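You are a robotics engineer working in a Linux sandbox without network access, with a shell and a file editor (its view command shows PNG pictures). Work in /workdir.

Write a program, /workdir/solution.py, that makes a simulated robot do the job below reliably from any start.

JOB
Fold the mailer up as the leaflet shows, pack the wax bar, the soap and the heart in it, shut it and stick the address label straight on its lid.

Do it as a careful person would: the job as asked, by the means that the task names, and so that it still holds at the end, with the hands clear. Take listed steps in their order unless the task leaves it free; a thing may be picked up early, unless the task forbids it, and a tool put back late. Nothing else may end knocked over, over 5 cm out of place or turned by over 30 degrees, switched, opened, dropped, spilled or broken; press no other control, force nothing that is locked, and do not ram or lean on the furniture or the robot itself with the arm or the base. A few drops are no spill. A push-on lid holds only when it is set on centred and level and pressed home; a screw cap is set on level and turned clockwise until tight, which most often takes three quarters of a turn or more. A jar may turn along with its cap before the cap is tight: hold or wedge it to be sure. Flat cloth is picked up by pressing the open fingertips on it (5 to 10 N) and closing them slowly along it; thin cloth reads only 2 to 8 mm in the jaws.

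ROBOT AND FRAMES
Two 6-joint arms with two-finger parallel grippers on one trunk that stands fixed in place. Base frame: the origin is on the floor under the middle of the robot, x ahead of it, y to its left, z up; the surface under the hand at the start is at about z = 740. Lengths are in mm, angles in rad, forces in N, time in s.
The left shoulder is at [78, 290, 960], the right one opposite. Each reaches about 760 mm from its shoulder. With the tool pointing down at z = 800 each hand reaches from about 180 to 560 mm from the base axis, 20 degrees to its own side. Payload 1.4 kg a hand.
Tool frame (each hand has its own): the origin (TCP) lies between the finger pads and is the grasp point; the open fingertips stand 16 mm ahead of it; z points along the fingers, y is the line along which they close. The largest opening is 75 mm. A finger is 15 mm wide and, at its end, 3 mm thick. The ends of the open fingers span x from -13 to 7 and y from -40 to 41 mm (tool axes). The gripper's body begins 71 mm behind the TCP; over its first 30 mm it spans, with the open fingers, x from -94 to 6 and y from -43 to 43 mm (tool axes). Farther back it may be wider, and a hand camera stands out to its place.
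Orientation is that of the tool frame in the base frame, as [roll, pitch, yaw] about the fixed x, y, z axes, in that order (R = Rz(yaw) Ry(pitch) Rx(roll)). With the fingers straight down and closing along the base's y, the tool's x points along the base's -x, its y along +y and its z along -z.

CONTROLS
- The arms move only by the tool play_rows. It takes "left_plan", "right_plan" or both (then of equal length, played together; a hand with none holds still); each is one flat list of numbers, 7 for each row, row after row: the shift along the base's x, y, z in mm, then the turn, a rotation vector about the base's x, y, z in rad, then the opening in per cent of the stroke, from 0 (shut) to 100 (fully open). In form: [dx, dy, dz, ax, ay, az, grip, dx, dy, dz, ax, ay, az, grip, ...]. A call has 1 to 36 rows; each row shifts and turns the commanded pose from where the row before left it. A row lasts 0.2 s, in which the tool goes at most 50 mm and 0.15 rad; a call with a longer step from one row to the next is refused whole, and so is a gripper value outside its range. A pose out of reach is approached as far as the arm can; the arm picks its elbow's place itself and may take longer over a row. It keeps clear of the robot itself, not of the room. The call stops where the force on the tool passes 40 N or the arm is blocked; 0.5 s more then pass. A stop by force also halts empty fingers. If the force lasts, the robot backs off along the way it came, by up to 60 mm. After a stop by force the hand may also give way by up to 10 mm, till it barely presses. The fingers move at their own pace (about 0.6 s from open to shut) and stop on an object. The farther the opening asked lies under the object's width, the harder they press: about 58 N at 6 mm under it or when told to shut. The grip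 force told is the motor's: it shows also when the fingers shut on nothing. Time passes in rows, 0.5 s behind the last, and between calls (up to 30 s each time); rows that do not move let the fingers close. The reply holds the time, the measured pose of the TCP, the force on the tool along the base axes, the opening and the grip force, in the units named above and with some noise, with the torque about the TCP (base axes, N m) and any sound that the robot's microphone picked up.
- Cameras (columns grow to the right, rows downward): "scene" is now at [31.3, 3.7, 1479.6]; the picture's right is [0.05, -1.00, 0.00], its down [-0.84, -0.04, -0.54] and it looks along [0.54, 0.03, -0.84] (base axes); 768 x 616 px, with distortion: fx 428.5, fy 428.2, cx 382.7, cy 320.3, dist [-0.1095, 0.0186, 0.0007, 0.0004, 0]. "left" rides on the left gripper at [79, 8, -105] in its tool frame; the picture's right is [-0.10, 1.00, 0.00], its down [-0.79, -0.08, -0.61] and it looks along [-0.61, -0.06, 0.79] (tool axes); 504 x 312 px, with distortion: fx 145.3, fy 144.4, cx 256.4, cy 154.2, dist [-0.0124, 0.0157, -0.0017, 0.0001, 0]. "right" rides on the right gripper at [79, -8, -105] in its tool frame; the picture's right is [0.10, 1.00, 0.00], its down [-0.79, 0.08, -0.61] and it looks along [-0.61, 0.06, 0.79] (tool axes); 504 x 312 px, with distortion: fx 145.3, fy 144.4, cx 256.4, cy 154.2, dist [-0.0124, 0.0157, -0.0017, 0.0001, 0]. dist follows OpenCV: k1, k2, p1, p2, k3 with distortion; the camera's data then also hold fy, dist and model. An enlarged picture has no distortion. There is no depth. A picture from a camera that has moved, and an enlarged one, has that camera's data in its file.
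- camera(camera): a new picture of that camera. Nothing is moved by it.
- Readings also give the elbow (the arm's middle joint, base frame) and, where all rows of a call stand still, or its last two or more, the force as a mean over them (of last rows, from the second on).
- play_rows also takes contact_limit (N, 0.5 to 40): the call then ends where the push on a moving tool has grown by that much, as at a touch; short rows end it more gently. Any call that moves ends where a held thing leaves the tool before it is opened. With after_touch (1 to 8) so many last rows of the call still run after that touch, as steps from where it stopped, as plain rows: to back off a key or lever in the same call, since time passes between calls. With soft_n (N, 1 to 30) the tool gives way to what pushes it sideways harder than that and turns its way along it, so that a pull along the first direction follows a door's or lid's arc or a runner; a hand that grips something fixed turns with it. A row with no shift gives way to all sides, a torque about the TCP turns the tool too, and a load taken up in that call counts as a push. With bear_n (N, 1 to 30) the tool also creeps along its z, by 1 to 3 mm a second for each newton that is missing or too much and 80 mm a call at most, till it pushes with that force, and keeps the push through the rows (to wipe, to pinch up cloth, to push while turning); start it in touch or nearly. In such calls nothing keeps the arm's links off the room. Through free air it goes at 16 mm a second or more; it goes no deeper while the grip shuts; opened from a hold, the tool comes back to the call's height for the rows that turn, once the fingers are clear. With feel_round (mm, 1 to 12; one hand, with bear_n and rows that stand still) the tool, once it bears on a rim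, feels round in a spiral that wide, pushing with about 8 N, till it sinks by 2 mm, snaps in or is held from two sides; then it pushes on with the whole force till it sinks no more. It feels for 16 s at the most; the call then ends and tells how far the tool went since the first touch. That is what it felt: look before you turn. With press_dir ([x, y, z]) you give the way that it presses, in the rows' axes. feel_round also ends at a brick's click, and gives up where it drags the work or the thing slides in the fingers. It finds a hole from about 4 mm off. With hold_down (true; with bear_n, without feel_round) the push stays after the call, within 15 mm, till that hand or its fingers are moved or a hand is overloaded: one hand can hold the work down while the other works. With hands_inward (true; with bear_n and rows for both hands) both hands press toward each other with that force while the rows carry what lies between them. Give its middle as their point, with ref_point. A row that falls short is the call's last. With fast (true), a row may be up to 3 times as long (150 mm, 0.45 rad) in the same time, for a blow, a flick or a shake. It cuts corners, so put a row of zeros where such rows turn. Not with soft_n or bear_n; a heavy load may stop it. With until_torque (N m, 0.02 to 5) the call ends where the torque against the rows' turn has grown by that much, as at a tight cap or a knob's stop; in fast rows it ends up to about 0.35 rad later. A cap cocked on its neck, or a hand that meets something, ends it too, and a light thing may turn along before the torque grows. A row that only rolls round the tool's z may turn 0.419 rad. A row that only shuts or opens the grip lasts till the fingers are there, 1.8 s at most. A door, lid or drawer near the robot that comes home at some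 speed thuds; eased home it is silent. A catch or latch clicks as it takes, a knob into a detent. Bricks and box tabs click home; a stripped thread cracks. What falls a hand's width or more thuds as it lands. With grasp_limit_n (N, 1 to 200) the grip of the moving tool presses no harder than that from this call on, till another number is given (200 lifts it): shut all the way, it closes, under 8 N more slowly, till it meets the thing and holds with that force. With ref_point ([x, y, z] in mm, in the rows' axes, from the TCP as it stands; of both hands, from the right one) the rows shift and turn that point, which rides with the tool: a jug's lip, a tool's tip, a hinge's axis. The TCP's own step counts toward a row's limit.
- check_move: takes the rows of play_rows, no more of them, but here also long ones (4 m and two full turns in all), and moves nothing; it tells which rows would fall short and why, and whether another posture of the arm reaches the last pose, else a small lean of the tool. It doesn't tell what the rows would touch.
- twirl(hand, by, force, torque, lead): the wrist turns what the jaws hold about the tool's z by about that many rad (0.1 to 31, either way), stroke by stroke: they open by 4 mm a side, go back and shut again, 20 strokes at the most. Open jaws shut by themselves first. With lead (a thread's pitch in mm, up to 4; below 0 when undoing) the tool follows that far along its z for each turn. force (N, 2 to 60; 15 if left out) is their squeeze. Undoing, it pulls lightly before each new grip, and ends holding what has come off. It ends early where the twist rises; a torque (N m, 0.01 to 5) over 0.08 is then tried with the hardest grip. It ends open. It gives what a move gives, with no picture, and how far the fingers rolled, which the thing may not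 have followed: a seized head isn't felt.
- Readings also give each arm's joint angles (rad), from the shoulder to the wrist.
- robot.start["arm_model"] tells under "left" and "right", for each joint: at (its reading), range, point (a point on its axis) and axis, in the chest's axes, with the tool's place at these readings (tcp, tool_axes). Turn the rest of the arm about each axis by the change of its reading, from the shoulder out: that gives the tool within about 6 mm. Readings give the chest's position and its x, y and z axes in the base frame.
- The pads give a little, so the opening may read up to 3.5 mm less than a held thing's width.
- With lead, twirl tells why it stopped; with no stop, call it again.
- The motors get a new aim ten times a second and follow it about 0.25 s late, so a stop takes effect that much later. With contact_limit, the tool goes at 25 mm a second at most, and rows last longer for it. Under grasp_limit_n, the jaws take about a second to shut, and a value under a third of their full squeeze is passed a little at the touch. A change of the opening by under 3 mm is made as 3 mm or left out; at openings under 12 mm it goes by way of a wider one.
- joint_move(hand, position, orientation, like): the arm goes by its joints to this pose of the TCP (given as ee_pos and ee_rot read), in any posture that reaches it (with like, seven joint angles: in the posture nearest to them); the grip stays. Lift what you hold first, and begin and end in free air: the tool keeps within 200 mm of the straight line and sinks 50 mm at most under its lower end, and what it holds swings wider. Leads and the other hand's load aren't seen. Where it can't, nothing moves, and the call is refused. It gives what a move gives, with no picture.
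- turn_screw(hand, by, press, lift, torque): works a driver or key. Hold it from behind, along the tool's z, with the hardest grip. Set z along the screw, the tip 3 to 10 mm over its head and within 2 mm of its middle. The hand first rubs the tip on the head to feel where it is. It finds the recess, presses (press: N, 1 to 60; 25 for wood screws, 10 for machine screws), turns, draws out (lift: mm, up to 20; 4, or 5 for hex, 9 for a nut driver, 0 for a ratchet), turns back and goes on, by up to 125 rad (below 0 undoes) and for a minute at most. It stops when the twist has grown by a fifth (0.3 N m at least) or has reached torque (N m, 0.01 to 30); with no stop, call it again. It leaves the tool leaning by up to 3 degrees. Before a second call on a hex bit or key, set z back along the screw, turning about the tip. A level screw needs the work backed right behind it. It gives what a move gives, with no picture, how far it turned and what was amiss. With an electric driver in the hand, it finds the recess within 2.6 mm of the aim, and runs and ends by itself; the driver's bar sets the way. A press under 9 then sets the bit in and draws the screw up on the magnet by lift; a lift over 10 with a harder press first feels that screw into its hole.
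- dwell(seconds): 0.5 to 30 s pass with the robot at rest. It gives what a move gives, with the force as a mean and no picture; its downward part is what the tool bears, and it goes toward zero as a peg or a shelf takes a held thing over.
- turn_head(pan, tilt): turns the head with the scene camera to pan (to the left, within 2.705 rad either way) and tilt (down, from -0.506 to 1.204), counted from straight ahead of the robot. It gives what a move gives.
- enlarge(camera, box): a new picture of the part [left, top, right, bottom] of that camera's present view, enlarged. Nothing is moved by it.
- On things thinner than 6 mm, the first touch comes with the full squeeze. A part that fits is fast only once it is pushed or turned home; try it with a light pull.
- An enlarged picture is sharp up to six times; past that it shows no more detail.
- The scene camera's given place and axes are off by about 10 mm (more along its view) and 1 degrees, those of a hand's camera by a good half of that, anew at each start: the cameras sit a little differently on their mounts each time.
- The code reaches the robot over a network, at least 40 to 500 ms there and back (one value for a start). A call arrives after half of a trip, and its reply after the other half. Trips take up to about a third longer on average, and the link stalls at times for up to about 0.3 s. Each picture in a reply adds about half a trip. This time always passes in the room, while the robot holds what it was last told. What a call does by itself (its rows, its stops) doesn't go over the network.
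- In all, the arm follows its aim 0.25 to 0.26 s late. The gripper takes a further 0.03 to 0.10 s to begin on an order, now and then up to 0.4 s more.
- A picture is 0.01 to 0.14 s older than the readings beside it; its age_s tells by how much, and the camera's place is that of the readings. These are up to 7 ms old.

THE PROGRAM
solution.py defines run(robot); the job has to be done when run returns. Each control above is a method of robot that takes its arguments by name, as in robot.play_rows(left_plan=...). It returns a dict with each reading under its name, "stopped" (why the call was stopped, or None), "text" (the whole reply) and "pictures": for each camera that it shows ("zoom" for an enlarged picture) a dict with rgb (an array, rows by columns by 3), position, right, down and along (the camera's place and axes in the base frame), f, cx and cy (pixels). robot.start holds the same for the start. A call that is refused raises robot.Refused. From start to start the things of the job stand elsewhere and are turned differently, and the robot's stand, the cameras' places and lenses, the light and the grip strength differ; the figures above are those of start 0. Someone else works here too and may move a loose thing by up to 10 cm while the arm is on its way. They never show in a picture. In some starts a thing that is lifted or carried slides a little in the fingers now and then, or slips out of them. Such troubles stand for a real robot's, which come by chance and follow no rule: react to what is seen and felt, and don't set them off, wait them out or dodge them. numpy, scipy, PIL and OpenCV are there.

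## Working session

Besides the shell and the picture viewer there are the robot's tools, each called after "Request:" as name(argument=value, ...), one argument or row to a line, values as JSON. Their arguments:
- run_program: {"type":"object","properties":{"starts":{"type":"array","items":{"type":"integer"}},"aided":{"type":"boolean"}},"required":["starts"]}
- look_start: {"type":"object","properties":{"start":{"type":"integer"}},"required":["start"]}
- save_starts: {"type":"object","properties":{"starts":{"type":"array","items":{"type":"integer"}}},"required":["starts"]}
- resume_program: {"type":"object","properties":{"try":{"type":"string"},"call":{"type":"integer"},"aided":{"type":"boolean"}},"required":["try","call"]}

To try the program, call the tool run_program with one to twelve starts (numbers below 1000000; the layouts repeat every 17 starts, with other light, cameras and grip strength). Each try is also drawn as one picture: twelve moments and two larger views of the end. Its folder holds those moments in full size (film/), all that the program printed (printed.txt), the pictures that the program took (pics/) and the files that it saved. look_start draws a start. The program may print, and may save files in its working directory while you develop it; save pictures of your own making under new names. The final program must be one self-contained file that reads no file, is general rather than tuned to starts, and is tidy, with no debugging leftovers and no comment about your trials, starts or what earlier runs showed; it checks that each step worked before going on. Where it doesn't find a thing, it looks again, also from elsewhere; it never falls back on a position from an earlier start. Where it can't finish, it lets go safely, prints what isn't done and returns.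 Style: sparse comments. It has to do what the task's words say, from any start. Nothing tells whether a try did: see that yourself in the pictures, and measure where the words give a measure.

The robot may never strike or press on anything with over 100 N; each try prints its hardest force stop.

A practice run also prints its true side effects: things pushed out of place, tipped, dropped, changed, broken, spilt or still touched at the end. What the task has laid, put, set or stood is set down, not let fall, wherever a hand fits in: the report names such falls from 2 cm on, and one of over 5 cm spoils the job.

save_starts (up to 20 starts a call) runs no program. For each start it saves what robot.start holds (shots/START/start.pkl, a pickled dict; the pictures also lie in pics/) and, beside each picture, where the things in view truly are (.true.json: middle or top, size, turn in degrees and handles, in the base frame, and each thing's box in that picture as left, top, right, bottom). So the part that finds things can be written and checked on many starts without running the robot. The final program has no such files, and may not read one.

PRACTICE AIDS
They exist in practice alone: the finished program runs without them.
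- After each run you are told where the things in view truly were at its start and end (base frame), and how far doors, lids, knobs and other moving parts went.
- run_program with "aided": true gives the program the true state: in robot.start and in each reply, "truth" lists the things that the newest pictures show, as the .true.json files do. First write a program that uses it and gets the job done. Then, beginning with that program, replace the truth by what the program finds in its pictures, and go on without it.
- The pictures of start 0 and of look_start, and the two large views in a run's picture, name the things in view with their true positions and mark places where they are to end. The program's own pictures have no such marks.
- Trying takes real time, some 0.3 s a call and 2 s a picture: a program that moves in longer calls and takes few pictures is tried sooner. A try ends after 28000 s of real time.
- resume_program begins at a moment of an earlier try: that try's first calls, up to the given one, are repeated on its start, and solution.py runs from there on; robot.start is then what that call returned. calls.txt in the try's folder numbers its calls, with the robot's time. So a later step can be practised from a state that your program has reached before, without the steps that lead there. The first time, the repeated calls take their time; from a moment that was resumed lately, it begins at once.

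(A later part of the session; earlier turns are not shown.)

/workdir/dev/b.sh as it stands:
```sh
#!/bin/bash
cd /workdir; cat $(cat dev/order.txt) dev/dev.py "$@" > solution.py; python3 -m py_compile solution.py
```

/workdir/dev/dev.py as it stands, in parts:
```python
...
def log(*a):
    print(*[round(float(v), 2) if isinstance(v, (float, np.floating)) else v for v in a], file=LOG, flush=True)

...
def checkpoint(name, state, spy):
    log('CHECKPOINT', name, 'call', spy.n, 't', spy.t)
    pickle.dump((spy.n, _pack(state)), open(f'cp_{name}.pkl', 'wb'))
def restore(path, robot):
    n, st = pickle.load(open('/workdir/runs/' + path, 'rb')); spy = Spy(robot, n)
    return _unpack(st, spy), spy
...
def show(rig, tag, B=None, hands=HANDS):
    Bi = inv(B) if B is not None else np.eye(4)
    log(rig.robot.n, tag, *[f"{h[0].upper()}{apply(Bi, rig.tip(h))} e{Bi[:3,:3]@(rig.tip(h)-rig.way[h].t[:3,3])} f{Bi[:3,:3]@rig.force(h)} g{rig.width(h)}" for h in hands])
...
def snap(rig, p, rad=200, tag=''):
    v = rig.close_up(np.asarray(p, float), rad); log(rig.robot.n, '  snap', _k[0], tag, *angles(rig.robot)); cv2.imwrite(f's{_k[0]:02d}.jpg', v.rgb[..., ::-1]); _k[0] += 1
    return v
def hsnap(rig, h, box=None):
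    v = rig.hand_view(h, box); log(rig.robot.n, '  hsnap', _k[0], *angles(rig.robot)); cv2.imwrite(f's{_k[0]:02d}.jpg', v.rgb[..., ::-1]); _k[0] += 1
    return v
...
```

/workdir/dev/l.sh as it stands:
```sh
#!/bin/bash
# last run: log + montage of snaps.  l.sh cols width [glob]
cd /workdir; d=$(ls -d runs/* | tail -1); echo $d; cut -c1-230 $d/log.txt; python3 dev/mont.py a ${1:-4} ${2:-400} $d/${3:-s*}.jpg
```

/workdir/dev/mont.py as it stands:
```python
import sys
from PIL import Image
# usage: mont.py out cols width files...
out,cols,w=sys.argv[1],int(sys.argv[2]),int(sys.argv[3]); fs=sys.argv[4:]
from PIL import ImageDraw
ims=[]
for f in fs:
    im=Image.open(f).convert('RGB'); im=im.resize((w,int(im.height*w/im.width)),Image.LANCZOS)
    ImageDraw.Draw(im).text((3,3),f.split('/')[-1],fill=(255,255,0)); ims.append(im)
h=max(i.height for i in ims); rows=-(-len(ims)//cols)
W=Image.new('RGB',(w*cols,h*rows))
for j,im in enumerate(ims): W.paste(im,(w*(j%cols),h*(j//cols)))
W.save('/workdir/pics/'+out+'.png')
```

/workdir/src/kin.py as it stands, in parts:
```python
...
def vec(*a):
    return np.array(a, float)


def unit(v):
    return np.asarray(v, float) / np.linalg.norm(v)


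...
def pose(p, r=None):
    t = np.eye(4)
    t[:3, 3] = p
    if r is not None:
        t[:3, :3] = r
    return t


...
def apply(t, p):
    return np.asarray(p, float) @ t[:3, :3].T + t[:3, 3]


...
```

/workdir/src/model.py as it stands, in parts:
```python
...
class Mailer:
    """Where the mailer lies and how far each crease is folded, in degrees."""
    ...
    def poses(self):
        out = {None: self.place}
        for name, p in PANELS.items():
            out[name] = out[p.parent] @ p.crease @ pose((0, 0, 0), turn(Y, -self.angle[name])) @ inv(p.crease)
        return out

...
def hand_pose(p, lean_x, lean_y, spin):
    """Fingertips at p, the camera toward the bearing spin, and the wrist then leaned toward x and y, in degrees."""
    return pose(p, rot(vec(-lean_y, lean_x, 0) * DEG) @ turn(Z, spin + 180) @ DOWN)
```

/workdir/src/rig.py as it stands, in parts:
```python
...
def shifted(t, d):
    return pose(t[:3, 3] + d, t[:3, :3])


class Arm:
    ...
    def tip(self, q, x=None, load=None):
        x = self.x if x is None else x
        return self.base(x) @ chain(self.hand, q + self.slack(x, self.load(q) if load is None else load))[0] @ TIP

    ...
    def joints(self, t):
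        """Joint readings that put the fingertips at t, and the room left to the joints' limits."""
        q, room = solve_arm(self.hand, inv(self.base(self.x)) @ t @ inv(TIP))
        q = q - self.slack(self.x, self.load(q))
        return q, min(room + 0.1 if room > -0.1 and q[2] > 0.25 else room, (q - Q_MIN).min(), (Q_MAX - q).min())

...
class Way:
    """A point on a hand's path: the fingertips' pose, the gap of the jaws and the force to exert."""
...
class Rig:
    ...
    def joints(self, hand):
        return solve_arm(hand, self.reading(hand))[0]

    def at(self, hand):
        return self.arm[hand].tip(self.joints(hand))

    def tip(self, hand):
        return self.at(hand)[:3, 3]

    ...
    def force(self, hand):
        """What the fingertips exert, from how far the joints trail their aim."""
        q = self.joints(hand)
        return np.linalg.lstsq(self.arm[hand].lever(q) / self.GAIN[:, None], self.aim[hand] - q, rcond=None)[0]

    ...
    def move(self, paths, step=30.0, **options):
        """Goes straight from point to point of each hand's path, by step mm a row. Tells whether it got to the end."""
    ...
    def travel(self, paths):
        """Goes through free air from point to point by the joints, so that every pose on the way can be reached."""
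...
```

View /workdir/pics/a.png

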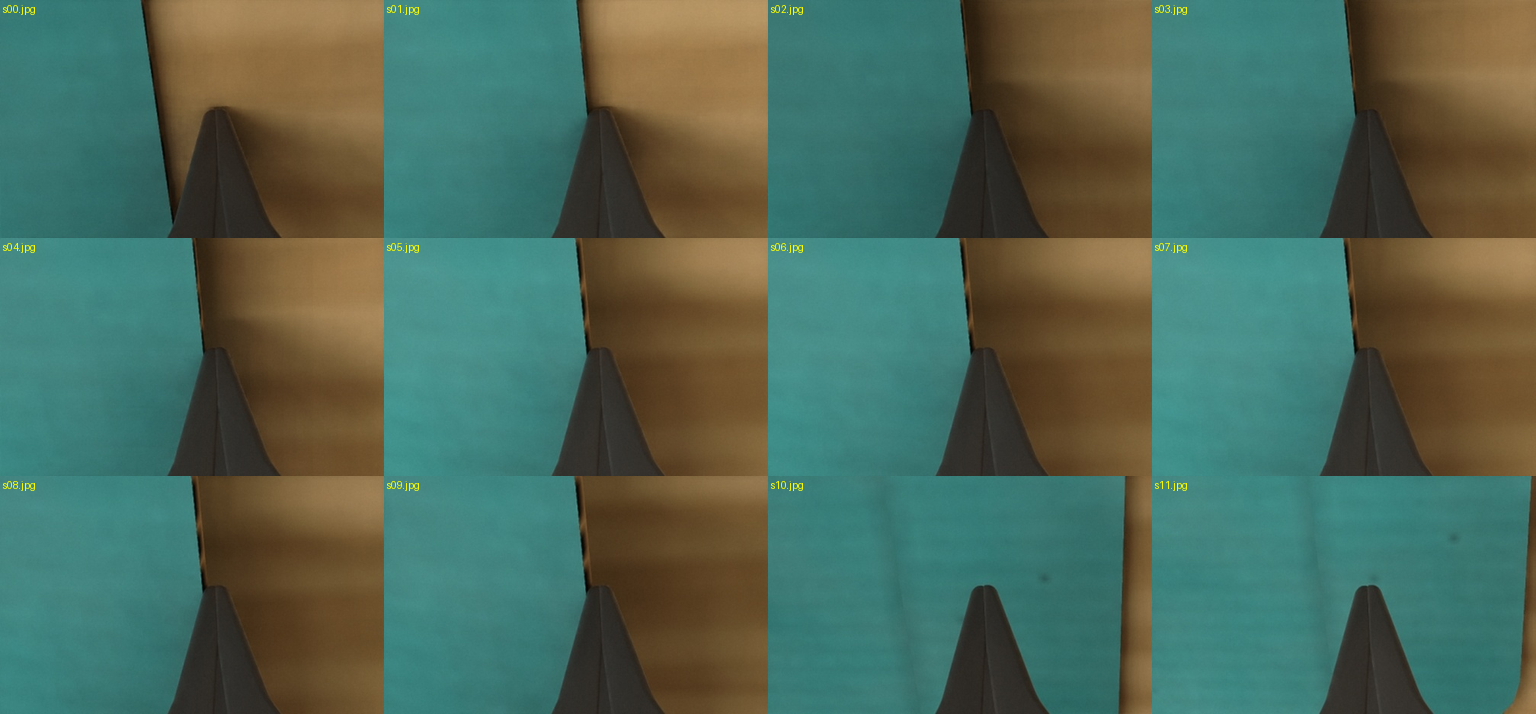

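```bash
cd /workdir; cat > dev/e12.py <<'EOF'
def run(robot):
    (rig,m,edge),robot=restore('021_start4/cp_A.pkl',robot)
    B=m.place
    def H(p,o,f=(0,0,0),gap=0,off=(0,0,0)): return Way(B@hand_pose(vec(*p),*o)@pose(-vec(*off)),gap,B[:3,:3]@vec(*f))
    ho=(-1,-48,179)
    rig.travel({R:[H((-25,-60,90),ho),H((-25,-25,25),ho)]})
    rig.move({R:[H((-25,-25,2),ho),H((-25,-25,2),ho,(0,0,-15))]},8)
    F=4.5
    for name,spin,gap,off,t0,tilts in (('side',180,0,(0,0,0),3,(10,17,24,31,38,45,52)),('side in',180,0,(0,0,0),3,(-5,-13,-21,-29,-37)),('pad',180,40,(0,20,0),6,(13,20,27,34,41,48,55)),
            ('edge',270,0,(6,0,0),0,(7,14,21,28,35,42)),('edge in',270,0,(6,0,0),0,(-8,-16,-24,-32))):
        def K(p,t,f=(0,0,0)): return H(p,(0,t,spin),f,gap,off)
        def W(a,t):
            p=apply(Mailer(np.eye(4),{'back':a,'lid':a,'tuck':.25*a}).poses()['tuck'],(-30,294,0)); u=unit(vec(-30,59,0)-p)
            return K(p,t,F*u+0.6*vec(0,u[2],-u[1]))
        rig.travel({L:[K((-30,303,60),t0),K((-30,303,20),t0)]})
        rig.move({L:[K((-30,301,0),t0),K((-30,301,0),t0,(0,0,-3))]},8); z0=rig.tip(L)[2]
        rig.move({L:[K((-30,294,0),t0,(0,-1,-2)),K((-30,294,0),t0,(0,-F,-2))]},4); z1=rig.tip(L)[2]
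        rig.move({L:[W(a,t0) for a in (1,2,4)]},4); out=[]
        hsnap(rig,L)
        for t in (t0,*tilts):
            rig.move({L:W(4,t)},4); f=-(B[:3,:3].T@rig.force(L))[1]; out.append((t,round(f,1)))
            if f<2: break
        log(name,z0,z1,out)
        t=rig.at(L); rig.move({L:[Way(t),Way(shifted(t,(0,40,10)))]},10)
EOF
dev/b.sh dev/e12.py
```

```text
(no output)
```

Request:
resume_program(
  try="runs/021_start4",
  call=50,
  aided=true,
)

```text
start 4: the program ran to its end; ended at 170 s after 54 calls; force stops 0; side effects: order box is still touched; picture: runs/026_start4/film.png
truly, at the start (base frame, mm): mailer middle [386.0, -65.0, 741.0], turned -15.0 degrees; wax bar middle [228.0, 450.0, 748.0], turned -87.0 degrees; mailer inside top [387.0, -61.0, 743.0], turned -15.0 degrees; soap middle [506.0, 306.0, 748.0], turned 0.0 degrees; heart middle [272.0, 283.0, 748.0], turned 176.0 degrees; address label middle [385.0, -379.0, 815.0], turned -63.0 degrees; mailer front wall middle [364.0, -153.0, 741.0], turned to 0.0 degrees (shut 90.0, open 0.0); mailer left lid wing middle [325.0, 137.0, 741.0], turned to 0.0 degrees (shut 90.0, open 0.0); mailer left front ear middle [247.0, -121.0, 741.0], turned to -0.0 degrees (shut 90.0, open 0.0); mailer left outer wall middle [261.0, -33.0, 741.0], turned to -0.0 degrees (shut 90.0, open 0.0); mailer tuck flap middle [453.0, 191.0, 741.0], turned to -0.0 degrees (shut 90.0, open 0.0); mailer left wall top middle [227.0, -24.0, 741.0], turned to 0.0 degrees (shut 90.0, open 0.0); mailer lid middle [431.0, 109.0, 741.0], turned to -0.0 degrees (shut 90.0, open 0.0); mailer back wall middle [409.0, 23.0, 741.0], turned to -0.0 degrees (shut 90.0, open 0.0); mailer left inner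 wall middle [194.0, -15.0, 741.0], turned to 0.0 degrees (shut 90.0, open 0.0); mailer left back ear middle [291.0, 52.0, 741.0], turned to 0.0 degrees (shut 90.0, open 0.0)
truly, at the end (base frame, mm): mailer middle [385.0, -32.0, 741.0], turned -1.0 degrees; wax bar middle [228.0, 450.0, 748.0], turned -87.0 degrees; mailer inside top [385.0, -28.0, 743.0], turned -1.0 degrees; soap middle [506.0, 306.0, 748.0], turned 0.0 degrees; heart middle [272.0, 283.0, 748.0], turned 176.0 degrees; address label middle [385.0, -379.0, 815.0], turned -63.0 degrees; mailer front wall middle [384.0, -122.0, 742.0], turned to 0.0 degrees (shut 90.0, open 0.0); mailer tuck flap middle [389.0, 233.0, 742.0], turned to 0.5 degrees (shut 90.0, open 0.0); mailer left front ear middle [262.0, -119.0, 742.0], turned to 0.0 degrees (shut 90.0, open 0.0); mailer left outer wall middle [255.0, -30.0, 742.0], turned to 0.0 degrees (shut 90.0, open 0.0); mailer back wall middle [386.0, 59.0, 741.0], turned to -0.0 degrees (shut 90.0, open 0.0); mailer left wall top middle [220.0, -30.0, 742.0], turned to 0.0 degrees (shut 90.0, open 0.0); mailer right front ear middle [505.0, -123.0, 742.0], turned to 0.0 degrees (shut 90.0, open 0.0); mailer lid middle [388.0, 147.0, 742.0], turned to 0.3 degrees (shut 90.0, open 0.0); mailer right outer wall middle [515.0, -34.0, 742.0], turned to 0.0 degrees (shut 90.0, open 0.0); mailer left back ear middle [265.0, 59.0, 742.0], turned to 0.0 degrees (shut 90.0, open 0.0)
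truly, parts that move: mailer front wall turns from 90 (shut) to 0 (open) degrees: 0 at the start, 0 to 0 on the way, 0 at the end; mailer left lid wing turns from 90 (shut) to 0 (open) degrees: 0 at the start, 0 to 0 on the way, 0 at the end; mailer left front ear turns from 90 (shut) to 0 (open) degrees: -0 at the start, -0 to -0 on the way, 0 at the end; mailer left outer wall turns from 90 (shut) to 0 (open) degrees: -0 at the start, -0 to -0 on the way, 0 at the end; mailer tuck flap turns from 90 (shut) to 0 (open) degrees: -0 at the start, -0 to 1.4 on the way, 0.5 at the end; mailer left wall top turns from 90 (shut) to 0 (open) degrees: 0 at the start, 0 to 0 on the way, 0 at the end; mailer lid turns from 90 (shut) to 0 (open) degrees: -0 at the start, -0.1 to 4.7 on the way, 0.3 at the end; mailer back wall turns from 90 (shut) to 0 (open) degrees: -0 at the start, -0 to 5.4 on the way, -0 at the end
```

```bash
cd /workdir; dev/l.sh 4 384 | sed 's/np.float64//g'
```

```text
runs/026_start4
57   hsnap 0 {'tuck flap': 1, 'lid': 4, 'back': 4} [([385.0, -31.0, 741.0], -1.0, 0)]
side 741.1 741.35 [(3, (4.1)), (10, (4.3)), (17, (4.1)), (24, (4.3)), (31, (4.1)), (38, (4.1)), (45, (1.5))]
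70   hsnap 1 {'tuck flap': 1, 'lid': 4, 'back': 4} [([385.0, -32.0, 741.0], -1.0, 0)]
side in 740.81 741.34 [(3, (4.2)), (-5, (4.3)), (-13, (4.2)), (-21, (4.2)), (-29, (4.3)), (-37, (1.3))]
82   hsnap 2 {'tuck flap': 1, 'lid': 4, 'back': 4} [([385.0, -32.0, 741.0], -1.0, 0)]
pad 743.38 744.07 [(6, (3.7)), (13, (3.7)), (20, (3.9)), (27, (3.8)), (34, (3.4)), (41, (2.7)), (48, (1.9))]
95   hsnap 3 {'tuck flap': 1} [([385.0, -32.0, 741.0], -1.0, 0)]
edge 740.54 741.61 [(0, (0.8))]
102   hsnap 4 {} [([385.0, -32.0, 741.0], -1.0, 0)]
edge in 740.77 741.48 [(0, (0.3))]
```

```bash
cd /workdir; cat > dev/e12.py <<'EOF'
def run(robot):
    (rig,m,edge),robot=restore('021_start4/cp_A.pkl',robot)
    B=m.place
    def H(p,o,f=(0,0,0),gap=0,off=(0,0,0)): return Way(B@hand_pose(vec(*p),*o)@pose(-vec(*off)),gap,B[:3,:3]@vec(*f))
    ho=(-1,-48,179)
    rig.travel({R:[H((-25,-60,90),ho),H((-25,-25,25),ho)]})
    rig.move({R:[H((-25,-25,2),ho),H((-25,-25,2),ho,(0,0,-15))]},8)
    F=4.5
    def K(p,t,f=(0,0,0)): return H(p,(0,t,180),f,40,(0,20,0))
    def W(a,t,F,r=294):
        lid=min(a,12)+0.1*max(a-12,0)
        p=apply(Mailer(np.eye(4),{'back':a,'lid':lid,'tuck':.25*lid}).poses()['tuck'],(-30,r,0)); u=unit(vec(-30,59,0)-p)
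        return K(p,t,F*u+0.6*vec(0,u[2],-u[1]))
    def S(tag): show(rig,tag,B,[L]); hsnap(rig,L,[216,100,346,180])
    t0=6
    rig.travel({L:[K((-30,303,60),t0),K((-30,303,20),t0)]})
    rig.move({L:[K((-30,301,0),t0),K((-30,301,0),t0,(0,0,-3))]},8)
    rig.move({L:[K((-30,294,0),t0,(0,-1,-2)),K((-30,294,0),t0,(0,-F,-2))]},4); S('push')
    rig.move({L:[W(1,15,F),W(2,35,F)]},4); S(35)
    rig.move({L:[W(3,55,F)]},4); S(55)
    for a,t,r in ((6,55,278),(12,45,278),(22,35,278),(32,25,278)):
        rig.move({L:W(a,t,0,r)},10); S(a)
    rig.move({L:[W(20,35,0,278),W(14,35,0,310)]},10); S('off')
    snap(rig,apply(B,(0,130,40)),220)
    checkpoint('B1',[rig,m,edge],robot)
EOF
dev/b.sh dev/e12.py
```

```text
(no output)
```

Request:
resume_program(
  try="runs/021_start4",
  call=50,
  aided=true,
)

```text
start 4: the program ran to its end; ended at 114 s after 21 calls; force stops 0; side effects: order box is still touched; picture: runs/027_start4/film.png
truly, at the start (base frame, mm): mailer middle [386.0, -65.0, 741.0], turned -15.0 degrees; wax bar middle [228.0, 450.0, 748.0], turned -87.0 degrees; mailer inside top [387.0, -61.0, 743.0], turned -15.0 degrees; soap middle [506.0, 306.0, 748.0], turned 0.0 degrees; heart middle [272.0, 283.0, 748.0], turned 176.0 degrees; address label middle [385.0, -379.0, 815.0], turned -63.0 degrees; mailer front wall middle [364.0, -153.0, 741.0], turned to 0.0 degrees (shut 90.0, open 0.0); mailer left lid wing middle [325.0, 137.0, 741.0], turned to 0.0 degrees (shut 90.0, open 0.0); mailer left front ear middle [247.0, -121.0, 741.0], turned to -0.0 degrees (shut 90.0, open 0.0); mailer left outer wall middle [261.0, -33.0, 741.0], turned to -0.0 degrees (shut 90.0, open 0.0); mailer tuck flap middle [453.0, 191.0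, 741.0], turned to -0.0 degrees (shut 90.0, open 0.0); mailer left wall top middle [227.0, -24.0, 741.0], turned to 0.0 degrees (shut 90.0, open 0.0); mailer lid middle [431.0, 109.0, 741.0], turned to -0.0 degrees (shut 90.0, open 0.0); mailer back wall middle [409.0, 23.0, 741.0], turned to -0.0 degrees (shut 90.0, open 0.0); mailer left inner wall middle [194.0, -15.0, 741.0], turned to 0.0 degrees (shut 90.0, open 0.0); mailer left back ear middle [291.0, 52.0, 741.0], turned to 0.0 degrees (shut 90.0, open 0.0)
truly, at the end (base frame, mm): mailer middle [385.0, -31.0, 741.0], turned -1.0 degrees; wax bar middle [228.0, 450.0, 748.0], turned -87.0 degrees; mailer inside top [385.0, -27.0, 743.0], turned -1.0 degrees; soap middle [506.0, 306.0, 748.0], turned 0.0 degrees; heart middle [272.0, 283.0, 748.0], turned 176.0 degrees; address label middle [385.0, -379.0, 815.0], turned -63.0 degrees; mailer front wall middle [383.0, -121.0, 742.0], turned to 0.0 degrees (shut 90.0, open 0.0); mailer left front ear middle [262.0, -118.0, 742.0], turned to 0.0 degrees (shut 90.0, open 0.0); mailer left outer wall middle [255.0, -29.0, 741.0], turned to 0.0 degrees (shut 90.0, open 0.0); mailer tuck flap middle [389.0, 234.0, 742.0], turned to 0.1 degrees (shut 90.0, open 0.0); mailer back wall middle [386.0, 59.0, 742.0], turned to 0.0 degrees (shut 90.0, open 0.0); mailer left wall top middle [220.0, -29.0, 742.0], turned to 0.0 degrees (shut 90.0, open 0.0); mailer right front ear middle [505.0, -122.0, 742.0], turned to 0.0 degrees (shut 90.0, open 0.0); mailer right outer wall middle [515.0, -33.0, 742.0], turned to 0.0 degrees (shut 90.0, open 0.0); mailer left back ear middle [265.0, 60.0, 742.0], turned to 0.0 degrees (shut 90.0, open 0.0); mailer lid middle [388.0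, 148.0, 742.0], turned to -0.0 degrees (shut 90.0, open 0.0)
truly, parts that move: mailer front wall turns from 90 (shut) to 0 (open) degrees: 0 at the start, 0 to 0 on the way, 0 at the end; mailer left lid wing turns from 90 (shut) to 0 (open) degrees: 0 at the start, 0 to 0 on the way, 0 at the end; mailer left front ear turns from 90 (shut) to 0 (open) degrees: -0 at the start, -0 to -0 on the way, 0 at the end; mailer left outer wall turns from 90 (shut) to 0 (open) degrees: -0 at the start, -0 to -0 on the way, 0 at the end; mailer tuck flap turns from 90 (shut) to 0 (open) degrees: -0 at the start, -0 to 0.1 on the way, 0.1 at the end; mailer left wall top turns from 90 (shut) to 0 (open) degrees: 0 at the start, 0 to 0 on the way, 0 at the end; mailer lid turns from 90 (shut) to 0 (open) degrees: -0 at the start, -0.1 to 1.9 on the way, -0 at the end; mailer back wall turns from 90 (shut) to 0 (open) degrees: -0 at the start, -0 to 1.9 on the way, 0 at the end
```

```bash
cd /workdir; dev/l.sh 5 300
```

```text
runs/027_start4
55 push L[-31.4 270.5   4.1] e[-1.4 -3.6  2. ] f[ 0.2 -4.  -3.2] g40.4
56   hsnap 0 {} [([385.0, -31.0, 741.0], -1.0, 0)]
57 35 L[-32.3 273.9  27.7] e[-2.3 -3.3  1.5] f[ 0.2 -3.9  0.2] g40.2
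58   hsnap 1 {'lid': 2, 'back': 2} [([385.0, -31.0, 741.0], -1.0, 0)]
59 55 L[-33.6 269.5  46.6] e[ -3.6 -12.1   8.2] f[ 0.2 -0.2 -0. ] g40.0
60   hsnap 2 {} [([385.0, -31.0, 741.0], -1.0, 0)]
61 6 L[-30.8 261.   58.7] e[-0.8 -1.9  2.2] f[ 0.3  0.3 -0. ] g40.0
62   hsnap 3 {} [([385.0, -31.0, 741.0], -1.0, 0)]
63 12 L[-31.3 246.8  94. ] e[-1.3 -1.9  1.2] f[-0.1  0.7  0.4] g40.0
64   hsnap 4 {} [([385.0, -31.0, 741.0], -1.0, 0)]
65 22 L[-30.8 226.6 129.2] e[-0.8 -1.7  2.5] f[-0.1 -0.1 -0.3] g40.0
66   hsnap 5 {} [([385.0, -31.0, 741.0], -1.0, 0)]
67 32 L[-32.  199.7 157.9] e[-2.  -2.1  1.7] f[-0.1  0.1  0.2] g40.0
68   hsnap 6 {} [([385.0, -31.0, 741.0], -1.0, 0)]
69 off L[-32.  269.5 114.7] e[-2.  -1.8  1.4] f[-0.1  0.3  0.4] g40.0
70   hsnap 7 {} [([385.0, -31.0, 741.0], -1.0, 0)]
71   snap 8  {} [([385.0, -31.0, 741.0], -1.0, 0)]
CHECKPOINT B1 call 71 t 113.7
```

View /workdir/pics/a.png

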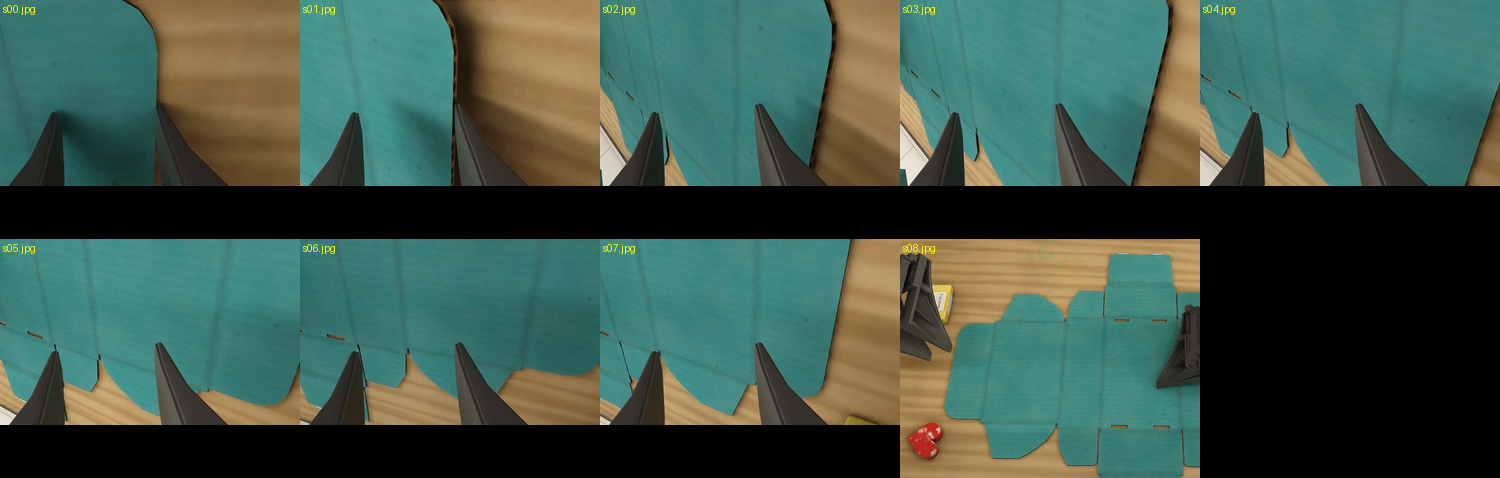

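```bash
cd /workdir; cat > dev/e12.py <<'EOF'
def run(robot):
    (rig,m,edge),robot=restore('021_start4/cp_A.pkl',robot)
    B=m.place
    def H(p,o,f=(0,0,0),gap=0,off=(0,0,0)): return Way(B@hand_pose(vec(*p),*o)@pose(-vec(*off)),gap,B[:3,:3]@vec(*f))
    ho=(-1,-48,179)
    rig.travel({R:[H((-25,-60,90),ho),H((-25,-25,25),ho)]})
    rig.move({R:[H((-25,-25,2),ho),H((-25,-25,2),ho,(0,0,-18))]},8)
    F=8
    def K(p,t,f=(0,0,0)): return H(p,(0,t,180),f,0,(0,2,0))
    def W(a,t,F,r=293):
        p=apply(Mailer(np.eye(4),{'back':a,'lid':1.15*a,'tuck':.4*a}).poses()['tuck'],(-30,r,0)); u=unit(vec(-30,59,0)-p)
        return K(p,t,F*u+0.11*min(a,12)*vec(0,u[2],-u[1]))
    def S(tag): show(rig,tag,B,[L]); hsnap(rig,L,[226,128,290,168]); log(robot.t,[(t['name'][7:],t['now']) for t in robot.truth if t.get('now')])
    t0=6
    rig.travel({L:[K((-30,303,60),t0),K((-30,303,20),t0)]})
    rig.move({L:[K((-30,299,0),t0),K((-30,299,0),t0,(0,0,-3))]},8)
    rig.move({L:[K((-30,293,0),t0,(0,-1,-2)),K((-30,293,0),t0,(0,-F,-2))]},4); S('push')
    for a in (3,6,9,11,13,15,17,19):
        rig.move({L:W(a,t0,F)},6); S(a)
    t=rig.at(L); rig.move({L:[Way(t),Way(shifted(t,(0,30,-10))),Way(shifted(t,(0,80,-30)))]},10); S('off')
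    snap(rig,apply(B,(0,130,40)),220)
    checkpoint('B1',[rig,m,edge],robot)
EOF
dev/b.sh dev/e12.py
```

```text
(no output)
```

Request:
resume_program(
  try="runs/021_start4",
  call=50,
  aided=true,
)

```text
start 4: the program ran to its end; ended at 116 s after 25 calls; force stops 0; side effects: order box is still touched; picture: runs/028_start4/film.png
truly, at the start (base frame, mm): mailer middle [386.0, -65.0, 741.0], turned -15.0 degrees; wax bar middle [228.0, 450.0, 748.0], turned -87.0 degrees; mailer inside top [387.0, -61.0, 743.0], turned -15.0 degrees; soap middle [506.0, 306.0, 748.0], turned 0.0 degrees; heart middle [272.0, 283.0, 748.0], turned 176.0 degrees; address label middle [385.0, -379.0, 815.0], turned -63.0 degrees; mailer front wall middle [364.0, -153.0, 741.0], turned to 0.0 degrees (shut 90.0, open 0.0); mailer left lid wing middle [325.0, 137.0, 741.0], turned to 0.0 degrees (shut 90.0, open 0.0); mailer left front ear middle [247.0, -121.0, 741.0], turned to -0.0 degrees (shut 90.0, open 0.0); mailer left outer wall middle [261.0, -33.0, 741.0], turned to -0.0 degrees (shut 90.0, open 0.0); mailer tuck flap middle [453.0, 191.0, 741.0], turned to -0.0 degrees (shut 90.0, open 0.0); mailer left wall top middle [227.0, -24.0, 741.0], turned to 0.0 degrees (shut 90.0, open 0.0); mailer lid middle [431.0, 109.0, 741.0], turned to -0.0 degrees (shut 90.0, open 0.0); mailer back wall middle [409.0, 23.0, 741.0], turned to -0.0 degrees (shut 90.0, open 0.0); mailer left inner wall middle [194.0, -15.0, 741.0], turned to 0.0 degrees (shut 90.0, open 0.0); mailer left back ear middle [291.0, 52.0, 741.0], turned to 0.0 degrees (shut 90.0, open 0.0)
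truly, at the end (base frame, mm): mailer middle [385.0, -31.0, 741.0], turned -1.0 degrees; wax bar middle [228.0, 450.0, 748.0], turned -87.0 degrees; mailer inside top [385.0, -27.0, 743.0], turned -1.0 degrees; soap middle [506.0, 306.0, 748.0], turned 0.0 degrees; heart middle [272.0, 283.0, 748.0], turned 176.0 degrees; address label middle [385.0, -379.0, 815.0], turned -63.0 degrees; mailer front wall middle [383.0, -122.0, 742.0], turned to 0.0 degrees (shut 90.0, open 0.0); mailer left front ear middle [262.0, -119.0, 742.0], turned to 0.0 degrees (shut 90.0, open 0.0); mailer left outer wall middle [255.0, -29.0, 742.0], turned to 0.0 degrees (shut 90.0, open 0.0); mailer tuck flap middle [389.0, 233.0, 744.0], turned to -0.0 degrees (shut 90.0, open 0.0); mailer back wall middle [386.0, 59.0, 741.0], turned to -0.0 degrees (shut 90.0, open 0.0); mailer left wall top middle [220.0, -29.0, 742.0], turned to 0.0 degrees (shut 90.0, open 0.0); mailer right front ear middle [505.0, -122.0, 742.0], turned to 0.0 degrees (shut 90.0, open 0.0); mailer right outer wall middle [515.0, -33.0, 742.0], turned to 0.0 degrees (shut 90.0, open 0.0); mailer left back ear middle [265.0, 60.0, 742.0], turned to 0.0 degrees (shut 90.0, open 0.0); mailer lid middle [388.0, 148.0, 743.0], turned to 1.0 degrees (shut 90.0, open 0.0)
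truly, parts that move: mailer front wall turns from 90 (shut) to 0 (open) degrees: 0 at the start, 0 to 0 on the way, 0 at the end; mailer left lid wing turns from 90 (shut) to 0 (open) degrees: 0 at the start, -0.1 to 0 on the way, -0.1 at the end; mailer left front ear turns from 90 (shut) to 0 (open) degrees: -0 at the start, -0 to -0 on the way, 0 at the end; mailer left outer wall turns from 90 (shut) to 0 (open) degrees: -0 at the start, -0 to -0 on the way, 0 at the end; mailer tuck flap turns from 90 (shut) to 0 (open) degrees: -0 at the start, -0 to 6.2 on the way, -0 at the end; mailer left wall top turns from 90 (shut) to 0 (open) degrees: 0 at the start, 0 to 0 on the way, 0 at the end; mailer lid turns from 90 (shut) to 0 (open) degrees: -0 at the start, -0 to 14 on the way, 1 at the end; mailer back wall turns from 90 (shut) to 0 (open) degrees: -0 at the start, -0 to 9 on the way, -0 at the end
```

```bash
cd /workdir; dev/l.sh 6 260 | grep -v snap
```

```text
runs/028_start4
55 push L[-30.3 291.2   2. ] e[-0.3  0.2  1.8] f[ 0.1 -8.  -3.3] g0.0
99.0 []
57 3 L[-30.6 289.9  25. ] e[-0.6  0.   1.1] f[ 0.4 -8.  -1.6] g0.0
100.7 [('tuck flap', 1.1), ('lid', 3.9), ('back wall', 2.5)]
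59 6 L[-30.6 285.9  48. ] e[-0.6 -0.2  0.7] f[ 0.2 -7.9 -1.6] g0.0
102.5 [('tuck flap', 2.8), ('lid', 7.7), ('back wall', 4.9)]
61 9 L[-30.5 279.7  69.4] e[-0.5 -0.1 -0.7] f[ 0.3 -7.8 -1.2] g0.0
104.1 [('tuck flap', 4.5), ('lid', 11.2), ('back wall', 7.4)]
63 11 L[-30.5 274.   84.6] e[-0.5 -0.2 -0.3] f[-0.1 -8.  -1.4] g0.0
105.6 [('tuck flap', 6.2), ('lid', 14.0), ('back wall', 9.0)]
65 13 L[-33.7 236.9  98.9] e[ -3.7 -30.7  -0.2] f[ 0.2 -1.   1. ] g0.0
107.2 [('lid', 1.0), ('left lid wing', -0.1)]
67 15 L[-30.2 229.3 111.8] e[ -0.2 -30.7  -1.1] f[-0.1 -0.4  0.9] g0.0
108.7 [('lid', 1.0), ('left lid wing', -0.1)]
69 17 L[-29.3 221.  124.1] e[  0.7 -30.3  -1.9] f[-0.  -0.3  0.6] g0.0
110.2 [('lid', 1.0)]
71 19 L[-28.4 211.4 135.6] e[  1.6 -30.3  -2.7] f[-0.  -0.   0.6] g0.0
111.8 [('lid', 1.0)]
73 off L[-31.1 292.5 104.1] e[-0.8  1.1 -1.6] f[0.1 0.  0.8] g0.0
115.5 [('lid', 1.0)]
CHECKPOINT B1 call 75 t 115.5
```

```bash
cd /workdir; cat > dev/e12.py <<'EOF'
def run(robot):
    (rig,m,edge),robot=restore('021_start4/cp_A.pkl',robot)
    B=m.place
    def H(p,o,f=(0,0,0),gap=0,off=(0,0,0)): return Way(B@hand_pose(vec(*p),*o)@pose(-vec(*off)),gap,B[:3,:3]@vec(*f))
    ho=(-1,-48,179)
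    rig.travel({R:[H((-25,-60,90),ho),H((-25,-25,25),ho)]})
    rig.move({R:[H((-25,-25,2),ho),H((-25,-25,2),ho,(0,0,-15))]},8)
    F=2.5
    for name,spin,gap,off,lx,t0,t1,press in (('side',180,0,(0,2,0),0,6,6,3),('side25',180,0,(0,2,0),0,25,25,3),('side-10',180,0,(0,2,0),0,-10,-10,3),('side roll',180,0,(0,2,0),0,-10,20,3),
            ('side hard',180,0,(0,2,0),0,6,6,12),('pad',180,40,(0,20,0),0,8,8,3),('pad25',180,40,(0,20,0),0,25,25,3),('pad hard',180,40,(0,20,0),0,8,8,12),('pad lx',180,40,(5,20,0),-20,8,8,3),('pad lx+',180,40,(-5,20,0),15,8,8,3),
            ('edge20',270,0,(6,0,0),0,20,20,3),('fin',90,0,(-5,0,0),0,35,35,3)):
        def K(p,t,f=(0,0,0)): return H(p,(lx,t,spin),f,gap,off)
        def W(a,t):
            p=apply(Mailer(np.eye(4),{'back':a,'lid':a,'tuck':.25*a}).poses()['tuck'],(-30,293,0)); u=unit(vec(-30,59,0)-p)
            return K(p,t,F*u+0.1*a*vec(0,u[2],-u[1]))
        if rig.arm[L].joints(K((-30,303,0),t0).t)[1]<0.05: log(name,'no reach'); continue
        rig.travel({L:[K((-30,303,60),t0),K((-30,300,20),t0)]})
        rig.move({L:[K((-30,298,0),t0),K((-30,298,0),t0,(0,0,-2))]},8); z0=rig.tip(L)[2]
        rig.move({L:[K((-30,293,0),t0,(0,-1,-2)),K((-30,293,0),t0,(0,-F-1,-2)),K((-30,293,0),t0,(0,-F-0.3*press,-press))]},4); z1=rig.tip(L)[2]
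        rig.move({L:[K((-30,293,0),t0,(0,-F,0)),W(1,t0),W(1,t1)]},4); out=[]
        for a in range(2,13):
            f=(B[:3,:3].T@rig.force(L))
            if -f[1]<1.5: break
            last=f
            rig.move({L:W(a,t1)},4)
        log(name,z0,z1,'held to',a-2,last if a>2 else '')
        t=rig.at(L); rig.move({L:[Way(t),Way(shifted(t,(0,40,10)))]},10)
EOF
dev/b.sh dev/e12.py
```

```text
(no output)
```

Request:
resume_program(
  try="runs/021_start4",
  call=50,
  aided=true,
)

```text
start 4: the program ran to its end; ended at 283 s after 134 calls; force stops 0; side effects: order box is still touched; picture: runs/029_start4/film.png
truly, at the start (base frame, mm): mailer middle [386.0, -65.0, 741.0], turned -15.0 degrees; wax bar middle [228.0, 450.0, 748.0], turned -87.0 degrees; mailer inside top [387.0, -61.0, 743.0], turned -15.0 degrees; soap middle [506.0, 306.0, 748.0], turned 0.0 degrees; heart middle [272.0, 283.0, 748.0], turned 176.0 degrees; address label middle [385.0, -379.0, 815.0], turned -63.0 degrees; mailer front wall middle [364.0, -153.0, 741.0], turned to 0.0 degrees (shut 90.0, open 0.0); mailer left lid wing middle [325.0, 137.0, 741.0], turned to 0.0 degrees (shut 90.0, open 0.0); mailer left front ear middle [247.0, -121.0, 741.0], turned to -0.0 degrees (shut 90.0, open 0.0); mailer left outer wall middle [261.0, -33.0, 741.0], turned to -0.0 degrees (shut 90.0, open 0.0); mailer tuck flap middle [453.0, 191.0, 741.0], turned to -0.0 degrees (shut 90.0, open 0.0); mailer left wall top middle [227.0, -24.0, 741.0], turned to 0.0 degrees (shut 90.0, open 0.0); mailer lid middle [431.0, 109.0, 741.0], turned to -0.0 degrees (shut 90.0, open 0.0); mailer back wall middle [409.0, 23.0, 741.0], turned to -0.0 degrees (shut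 90.0, open 0.0); mailer left inner wall middle [194.0, -15.0, 741.0], turned to 0.0 degrees (shut 90.0, open 0.0); mailer left back ear middle [291.0, 52.0, 741.0], turned to 0.0 degrees (shut 90.0, open 0.0)
truly, at the end (base frame, mm): mailer middle [385.0, -32.0, 741.0], turned -1.0 degrees; wax bar middle [228.0, 450.0, 748.0], turned -87.0 degrees; mailer inside top [385.0, -28.0, 743.0], turned -1.0 degrees; soap middle [506.0, 306.0, 748.0], turned 0.0 degrees; heart middle [272.0, 283.0, 748.0], turned 176.0 degrees; address label middle [385.0, -379.0, 815.0], turned -63.0 degrees; mailer front wall middle [383.0, -122.0, 742.0], turned to 0.4 degrees (shut 90.0, open 0.0); mailer tuck flap middle [389.0, 233.0, 742.0], turned to 0.8 degrees (shut 90.0, open 0.0); mailer left front ear middle [262.0, -119.0, 742.0], turned to 0.0 degrees (shut 90.0, open 0.0); mailer left outer wall middle [255.0, -30.0, 742.0], turned to 0.0 degrees (shut 90.0, open 0.0); mailer back wall middle [386.0, 59.0, 742.0], turned to 0.2 degrees (shut 90.0, open 0.0); mailer left wall top middle [220.0, -29.0, 742.0], turned to -0.0 degrees (shut 90.0, open 0.0); mailer right front ear middle [504.0, -123.0, 742.0], turned to 0.0 degrees (shut 90.0, open 0.0); mailer right outer wall middle [515.0, -34.0, 742.0], turned to 0.0 degrees (shut 90.0, open 0.0); mailer left back ear middle [265.0, 59.0, 742.0], turned to -0.0 degrees (shut 90.0, open 0.0); mailer lid middle [388.0, 148.0, 742.0], turned to -0.4 degrees (shut 90.0, open 0.0)
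truly, parts that move: mailer front wall turns from 90 (shut) to 0 (open) degrees: 0 at the start, 0 to 0.4 on the way, 0.4 at the end; mailer left lid wing turns from 90 (shut) to 0 (open) degrees: 0 at the start, 0 to 1.3 on the way, 1 at the end; mailer left front ear turns from 90 (shut) to 0 (open) degrees: -0 at the start, -0 to -0 on the way, 0 at the end; mailer left outer wall turns from 90 (shut) to 0 (open) degrees: -0 at the start, -0 to -0 on the way, 0 at the end; mailer tuck flap turns from 90 (shut) to 0 (open) degrees: -0 at the start, -0 to 3.8 on the way, 0.8 at the end; mailer left wall top turns from 90 (shut) to 0 (open) degrees: 0 at the start, 0 to 0 on the way, -0 at the end; mailer lid turns from 90 (shut) to 0 (open) degrees: -0 at the start, -0.4 to 12.1 on the way, -0.4 at the end; mailer back wall turns from 90 (shut) to 0 (open) degrees: -0 at the start, -0 to 12.1 on the way, 0.2 at the end
```

```bash
cd /workdir; cat $(ls -d runs/* | tail -1)/log.txt
```

```text
side 741.16 741.47 held to 8 [ 0.2 -3.   0.6]
side25 741.75 741.93 held to 4 [ 0.1 -2.3  0.6]
side-10 741.45 741.27 held to 10 [ 0.2 -3.1  0.5]
side roll 741.28 741.23 held to 10 [ 0.3 -2.6  0.1]
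side hard 741.29 740.49 held to 9 [ 0.2 -2.9 -0.4]
pad 743.81 744.13 held to 10 [ 0.5 -2.1 -0.4]
pad25 750.21 750.91 held to 4 [ 0.2 -1.8  0. ]
pad hard 743.84 742.99 held to 4 [ 0.  -1.8 -0.1]
pad lx 746.11 745.8 held to 0 
pad lx+ 746.03 745.69 held to 9 [ 0.3 -2.   0.6]
edge20 742.88 743.26 held to 0 
fin 744.18 744.34 held to 1 [ 0.4 -1.9 -2.1]
```

```bash
cd /workdir; cat > dev/e12.py <<'EOF'
def run(robot):
    (rig,m,edge),robot=restore('021_start4/cp_A.pkl',robot)
    B=m.place
    def H(p,o,f=(0,0,0),gap=0,off=(0,0,0)): return Way(B@hand_pose(vec(*p),*o)@pose(-vec(*off)),gap,B[:3,:3]@vec(*f))
    ho=(-1,-48,179)
    rig.travel({R:[H((-25,-60,90),ho),H((-25,-25,25),ho)]})
    rig.move({R:[H((-25,-25,2),ho),H((-25,-25,2),ho,(0,0,-15))]},8)
    for t0,F,press,lx in ((-10,2.5,2,0),(-20,2.5,2,0),(-30,2.5,2,0),(-20,5,2,0),(-20,2.5,6,0),(-20,2.5,2,12),(-20,2.5,2,-12),(0,2.5,2,0)):
        def K(p,t,f=(0,0,0)): return H(p,(lx,t,180),f,0,(0,-2,0))
        def W(a,t,r=293,F=F):
            p=apply(Mailer(np.eye(4),{'back':a,'lid':a,'tuck':.25*a}).poses()['tuck'],(-30,r,0)); u=unit(vec(-30,59,0)-p)
            return K(p,t,F*u+0.1*a*vec(0,u[2],-u[1]))
        rig.travel({L:[K((-30,303,60),t0),K((-30,302,20),t0)]})
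        rig.move({L:[K((-30,301,0),t0),K((-30,301,0),t0,(0,0,-2))]},8); z0=rig.tip(L)[2]
        rig.move({L:[K((-30,294,0),t0,(0,-1,-2)),K((-30,294,0),t0,(0,-F-1,-2)),K((-30,294,0),t0,(0,-F-0.3*press,-press))]},4); z1=rig.tip(L)[2]
        rig.move({L:[K((-30,294,0),t0,(0,-F,-0.5)),K((-30,294,0),-5,(0,-F,-0.5)),W(0.5,5),W(2,20)]},4); out=[]
        for t in (20,40,55,68):
            rig.move({L:W(4,t)},4); out.append(round(float(-(B[:3,:3].T@rig.force(L))[1]),1))
        rig.move({L:W(6,65,275,0)},8)
        hsnap(rig,L,[216,110,306,170])
        log((t0,F,press,lx),z0,z1,out)
        t=rig.at(L); rig.move({L:[Way(shifted(t,(0,40,0)))]},15)
EOF
dev/b.sh dev/e12.py
```

```text
(no output)
```

Request:
resume_program(
  try="runs/021_start4",
  call=50,
  aided=true,
)

```text
start 4: the program ran to its end; ended at 259 s after 90 calls; force stops 0; side effects: order box is still touched; picture: runs/030_start4/film.png
truly, at the start (base frame, mm): mailer middle [386.0, -65.0, 741.0], turned -15.0 degrees; wax bar middle [228.0, 450.0, 748.0], turned -87.0 degrees; mailer inside top [387.0, -61.0, 743.0], turned -15.0 degrees; soap middle [506.0, 306.0, 748.0], turned 0.0 degrees; heart middle [272.0, 283.0, 748.0], turned 176.0 degrees; address label middle [385.0, -379.0, 815.0], turned -63.0 degrees; mailer front wall middle [364.0, -153.0, 741.0], turned to 0.0 degrees (shut 90.0, open 0.0); mailer left lid wing middle [325.0, 137.0, 741.0], turned to 0.0 degrees (shut 90.0, open 0.0); mailer left front ear middle [247.0, -121.0, 741.0], turned to -0.0 degrees (shut 90.0, open 0.0); mailer left outer wall middle [261.0, -33.0, 741.0], turned to -0.0 degrees (shut 90.0, open 0.0); mailer tuck flap middle [453.0, 191.0, 741.0], turned to -0.0 degrees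 (shut 90.0, open 0.0); mailer left wall top middle [227.0, -24.0, 741.0], turned to 0.0 degrees (shut 90.0, open 0.0); mailer lid middle [431.0, 109.0, 741.0], turned to -0.0 degrees (shut 90.0, open 0.0); mailer back wall middle [409.0, 23.0, 741.0], turned to -0.0 degrees (shut 90.0, open 0.0); mailer left inner wall middle [194.0, -15.0, 741.0], turned to 0.0 degrees (shut 90.0, open 0.0); mailer left back ear middle [291.0, 52.0, 741.0], turned to 0.0 degrees (shut 90.0, open 0.0)
truly, at the end (base frame, mm): mailer middle [384.0, -42.0, 741.0], turned 1.0 degrees; wax bar middle [228.0, 450.0, 748.0], turned -87.0 degrees; mailer inside top [384.0, -38.0, 743.0], turned 1.0 degrees; soap middle [506.0, 306.0, 748.0], turned 0.0 degrees; heart middle [272.0, 283.0, 748.0], turned 176.0 degrees; address label middle [385.0, -379.0, 815.0], turned -63.0 degrees; mailer front wall middle [385.0, -132.0, 742.0], turned to 0.1 degrees (shut 90.0, open 0.0); mailer tuck flap middle [381.0, 223.0, 742.0], turned to 0.7 degrees (shut 90.0, open 0.0); mailer left outer wall middle [254.0, -44.0, 742.0], turned to 0.0 degrees (shut 90.0, open 0.0); mailer back wall middle [383.0, 49.0, 741.0], turned to -0.0 degrees (shut 90.0, open 0.0); mailer left front ear middle [264.0, -133.0, 742.0], turned to 0.0 degrees (shut 90.0, open 0.0); mailer left wall top middle [219.0, -44.0, 742.0], turned to 0.0 degrees (shut 90.0, open 0.0); mailer left back ear middle [262.0, 46.0, 742.0], turned to 0.0 degrees (shut 90.0, open 0.0); mailer right outer wall middle [514.0, -41.0, 742.0], turned to 0.0 degrees (shut 90.0, open 0.0); mailer right front ear middle [506.0, -130.0, 742.0], turned to 0.0 degrees (shut 90.0, open 0.0); mailer lid middle [382.0, 137.0, 742.0], turned to 0.1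 degrees (shut 90.0, open 0.0)
truly, parts that move: mailer front wall turns from 90 (shut) to 0 (open) degrees: 0 at the start, 0 to 0.1 on the way, 0.1 at the end; mailer left lid wing turns from 90 (shut) to 0 (open) degrees: 0 at the start, 0 to 0.2 on the way, 0.2 at the end; mailer left front ear turns from 90 (shut) to 0 (open) degrees: -0 at the start, -0 to -0 on the way, 0 at the end; mailer left outer wall turns from 90 (shut) to 0 (open) degrees: -0 at the start, -0 to -0 on the way, 0 at the end; mailer tuck flap turns from 90 (shut) to 0 (open) degrees: -0 at the start, -0 to 1.5 on the way, 0.7 at the end; mailer left wall top turns from 90 (shut) to 0 (open) degrees: 0 at the start, 0 to 0 on the way, 0 at the end; mailer lid turns from 90 (shut) to 0 (open) degrees: -0 at the start, -0.1 to 5.8 on the way, 0.1 at the end; mailer back wall turns from 90 (shut) to 0 (open) degrees: -0 at the start, -0.2 to 6.2 on the way, -0 at the end
```

```bash
cd /workdir; cat $(ls -d runs/* | tail -1)/log.txt
```

```text
62   hsnap 0 {'tuck flap': 2, 'lid': 6, 'back': 6} [([385.0, -31.0, 741.0], -1.0, 0)]
(-10, 2.5, 2, 0) 741.43 741.85 [1.8, 1.9, 1.4, 1.7]
73   hsnap 1 {'tuck flap': 2, 'lid': 6, 'back': 6} [([385.0, -31.0, 741.0], -1.0, 0)]
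(-20, 2.5, 2, 0) 741.66 741.71 [1.8, 1.5, 1.3, 1.4]
84   hsnap 2 {'tuck flap': 2, 'lid': 6, 'back': 6} [([385.0, -31.0, 741.0], -1.0, 0)]
(-30, 2.5, 2, 0) 742.28 741.75 [1.8, 1.6, 1.4, 1.5]
95   hsnap 3 {'tuck flap': 1, 'lid': 6, 'back': 6} [([385.0, -31.0, 741.0], -1.0, 0)]
(-20, 5, 2, 0) 741.67 741.78 [3.8, 4.1, 3.4, 2.8]
106   hsnap 4 {'tuck flap': 2, 'lid': 6, 'back': 6} [([385.0, -32.0, 741.0], -1.0, 0)]
(-20, 2.5, 6, 0) 741.79 741.07 [1.6, 1.6, 1.2, 1.1]
   STOP 115 stopped in row 4 (left hand): the arm was blocked (hand on something outside); the commanded pose is now the measured one
   TEXT 115 the left forearm leant on something, up to 12 N
117   hsnap 5 {'tuck flap': 1} [([383.0, -35.0, 742.0], 0.0, 0)]
(-20, 2.5, 2, 12) 743.49 743.31 [1.4, 1.8, 1.0, -0.0]
128   hsnap 6 {'tuck flap': 1} [([384.0, -42.0, 742.0], 1.0, 0)]
(-20, 2.5, 2, -12) 742.95 742.66 [-0.4, -0.1, -0.3, 0.1]
139   hsnap 7 {'tuck flap': 1} [([384.0, -42.0, 742.0], 1.0, 0)]
(0, 2.5, 2, 0) 740.79 741.14 [-0.5, 0.6, -0.1, -0.2]
```

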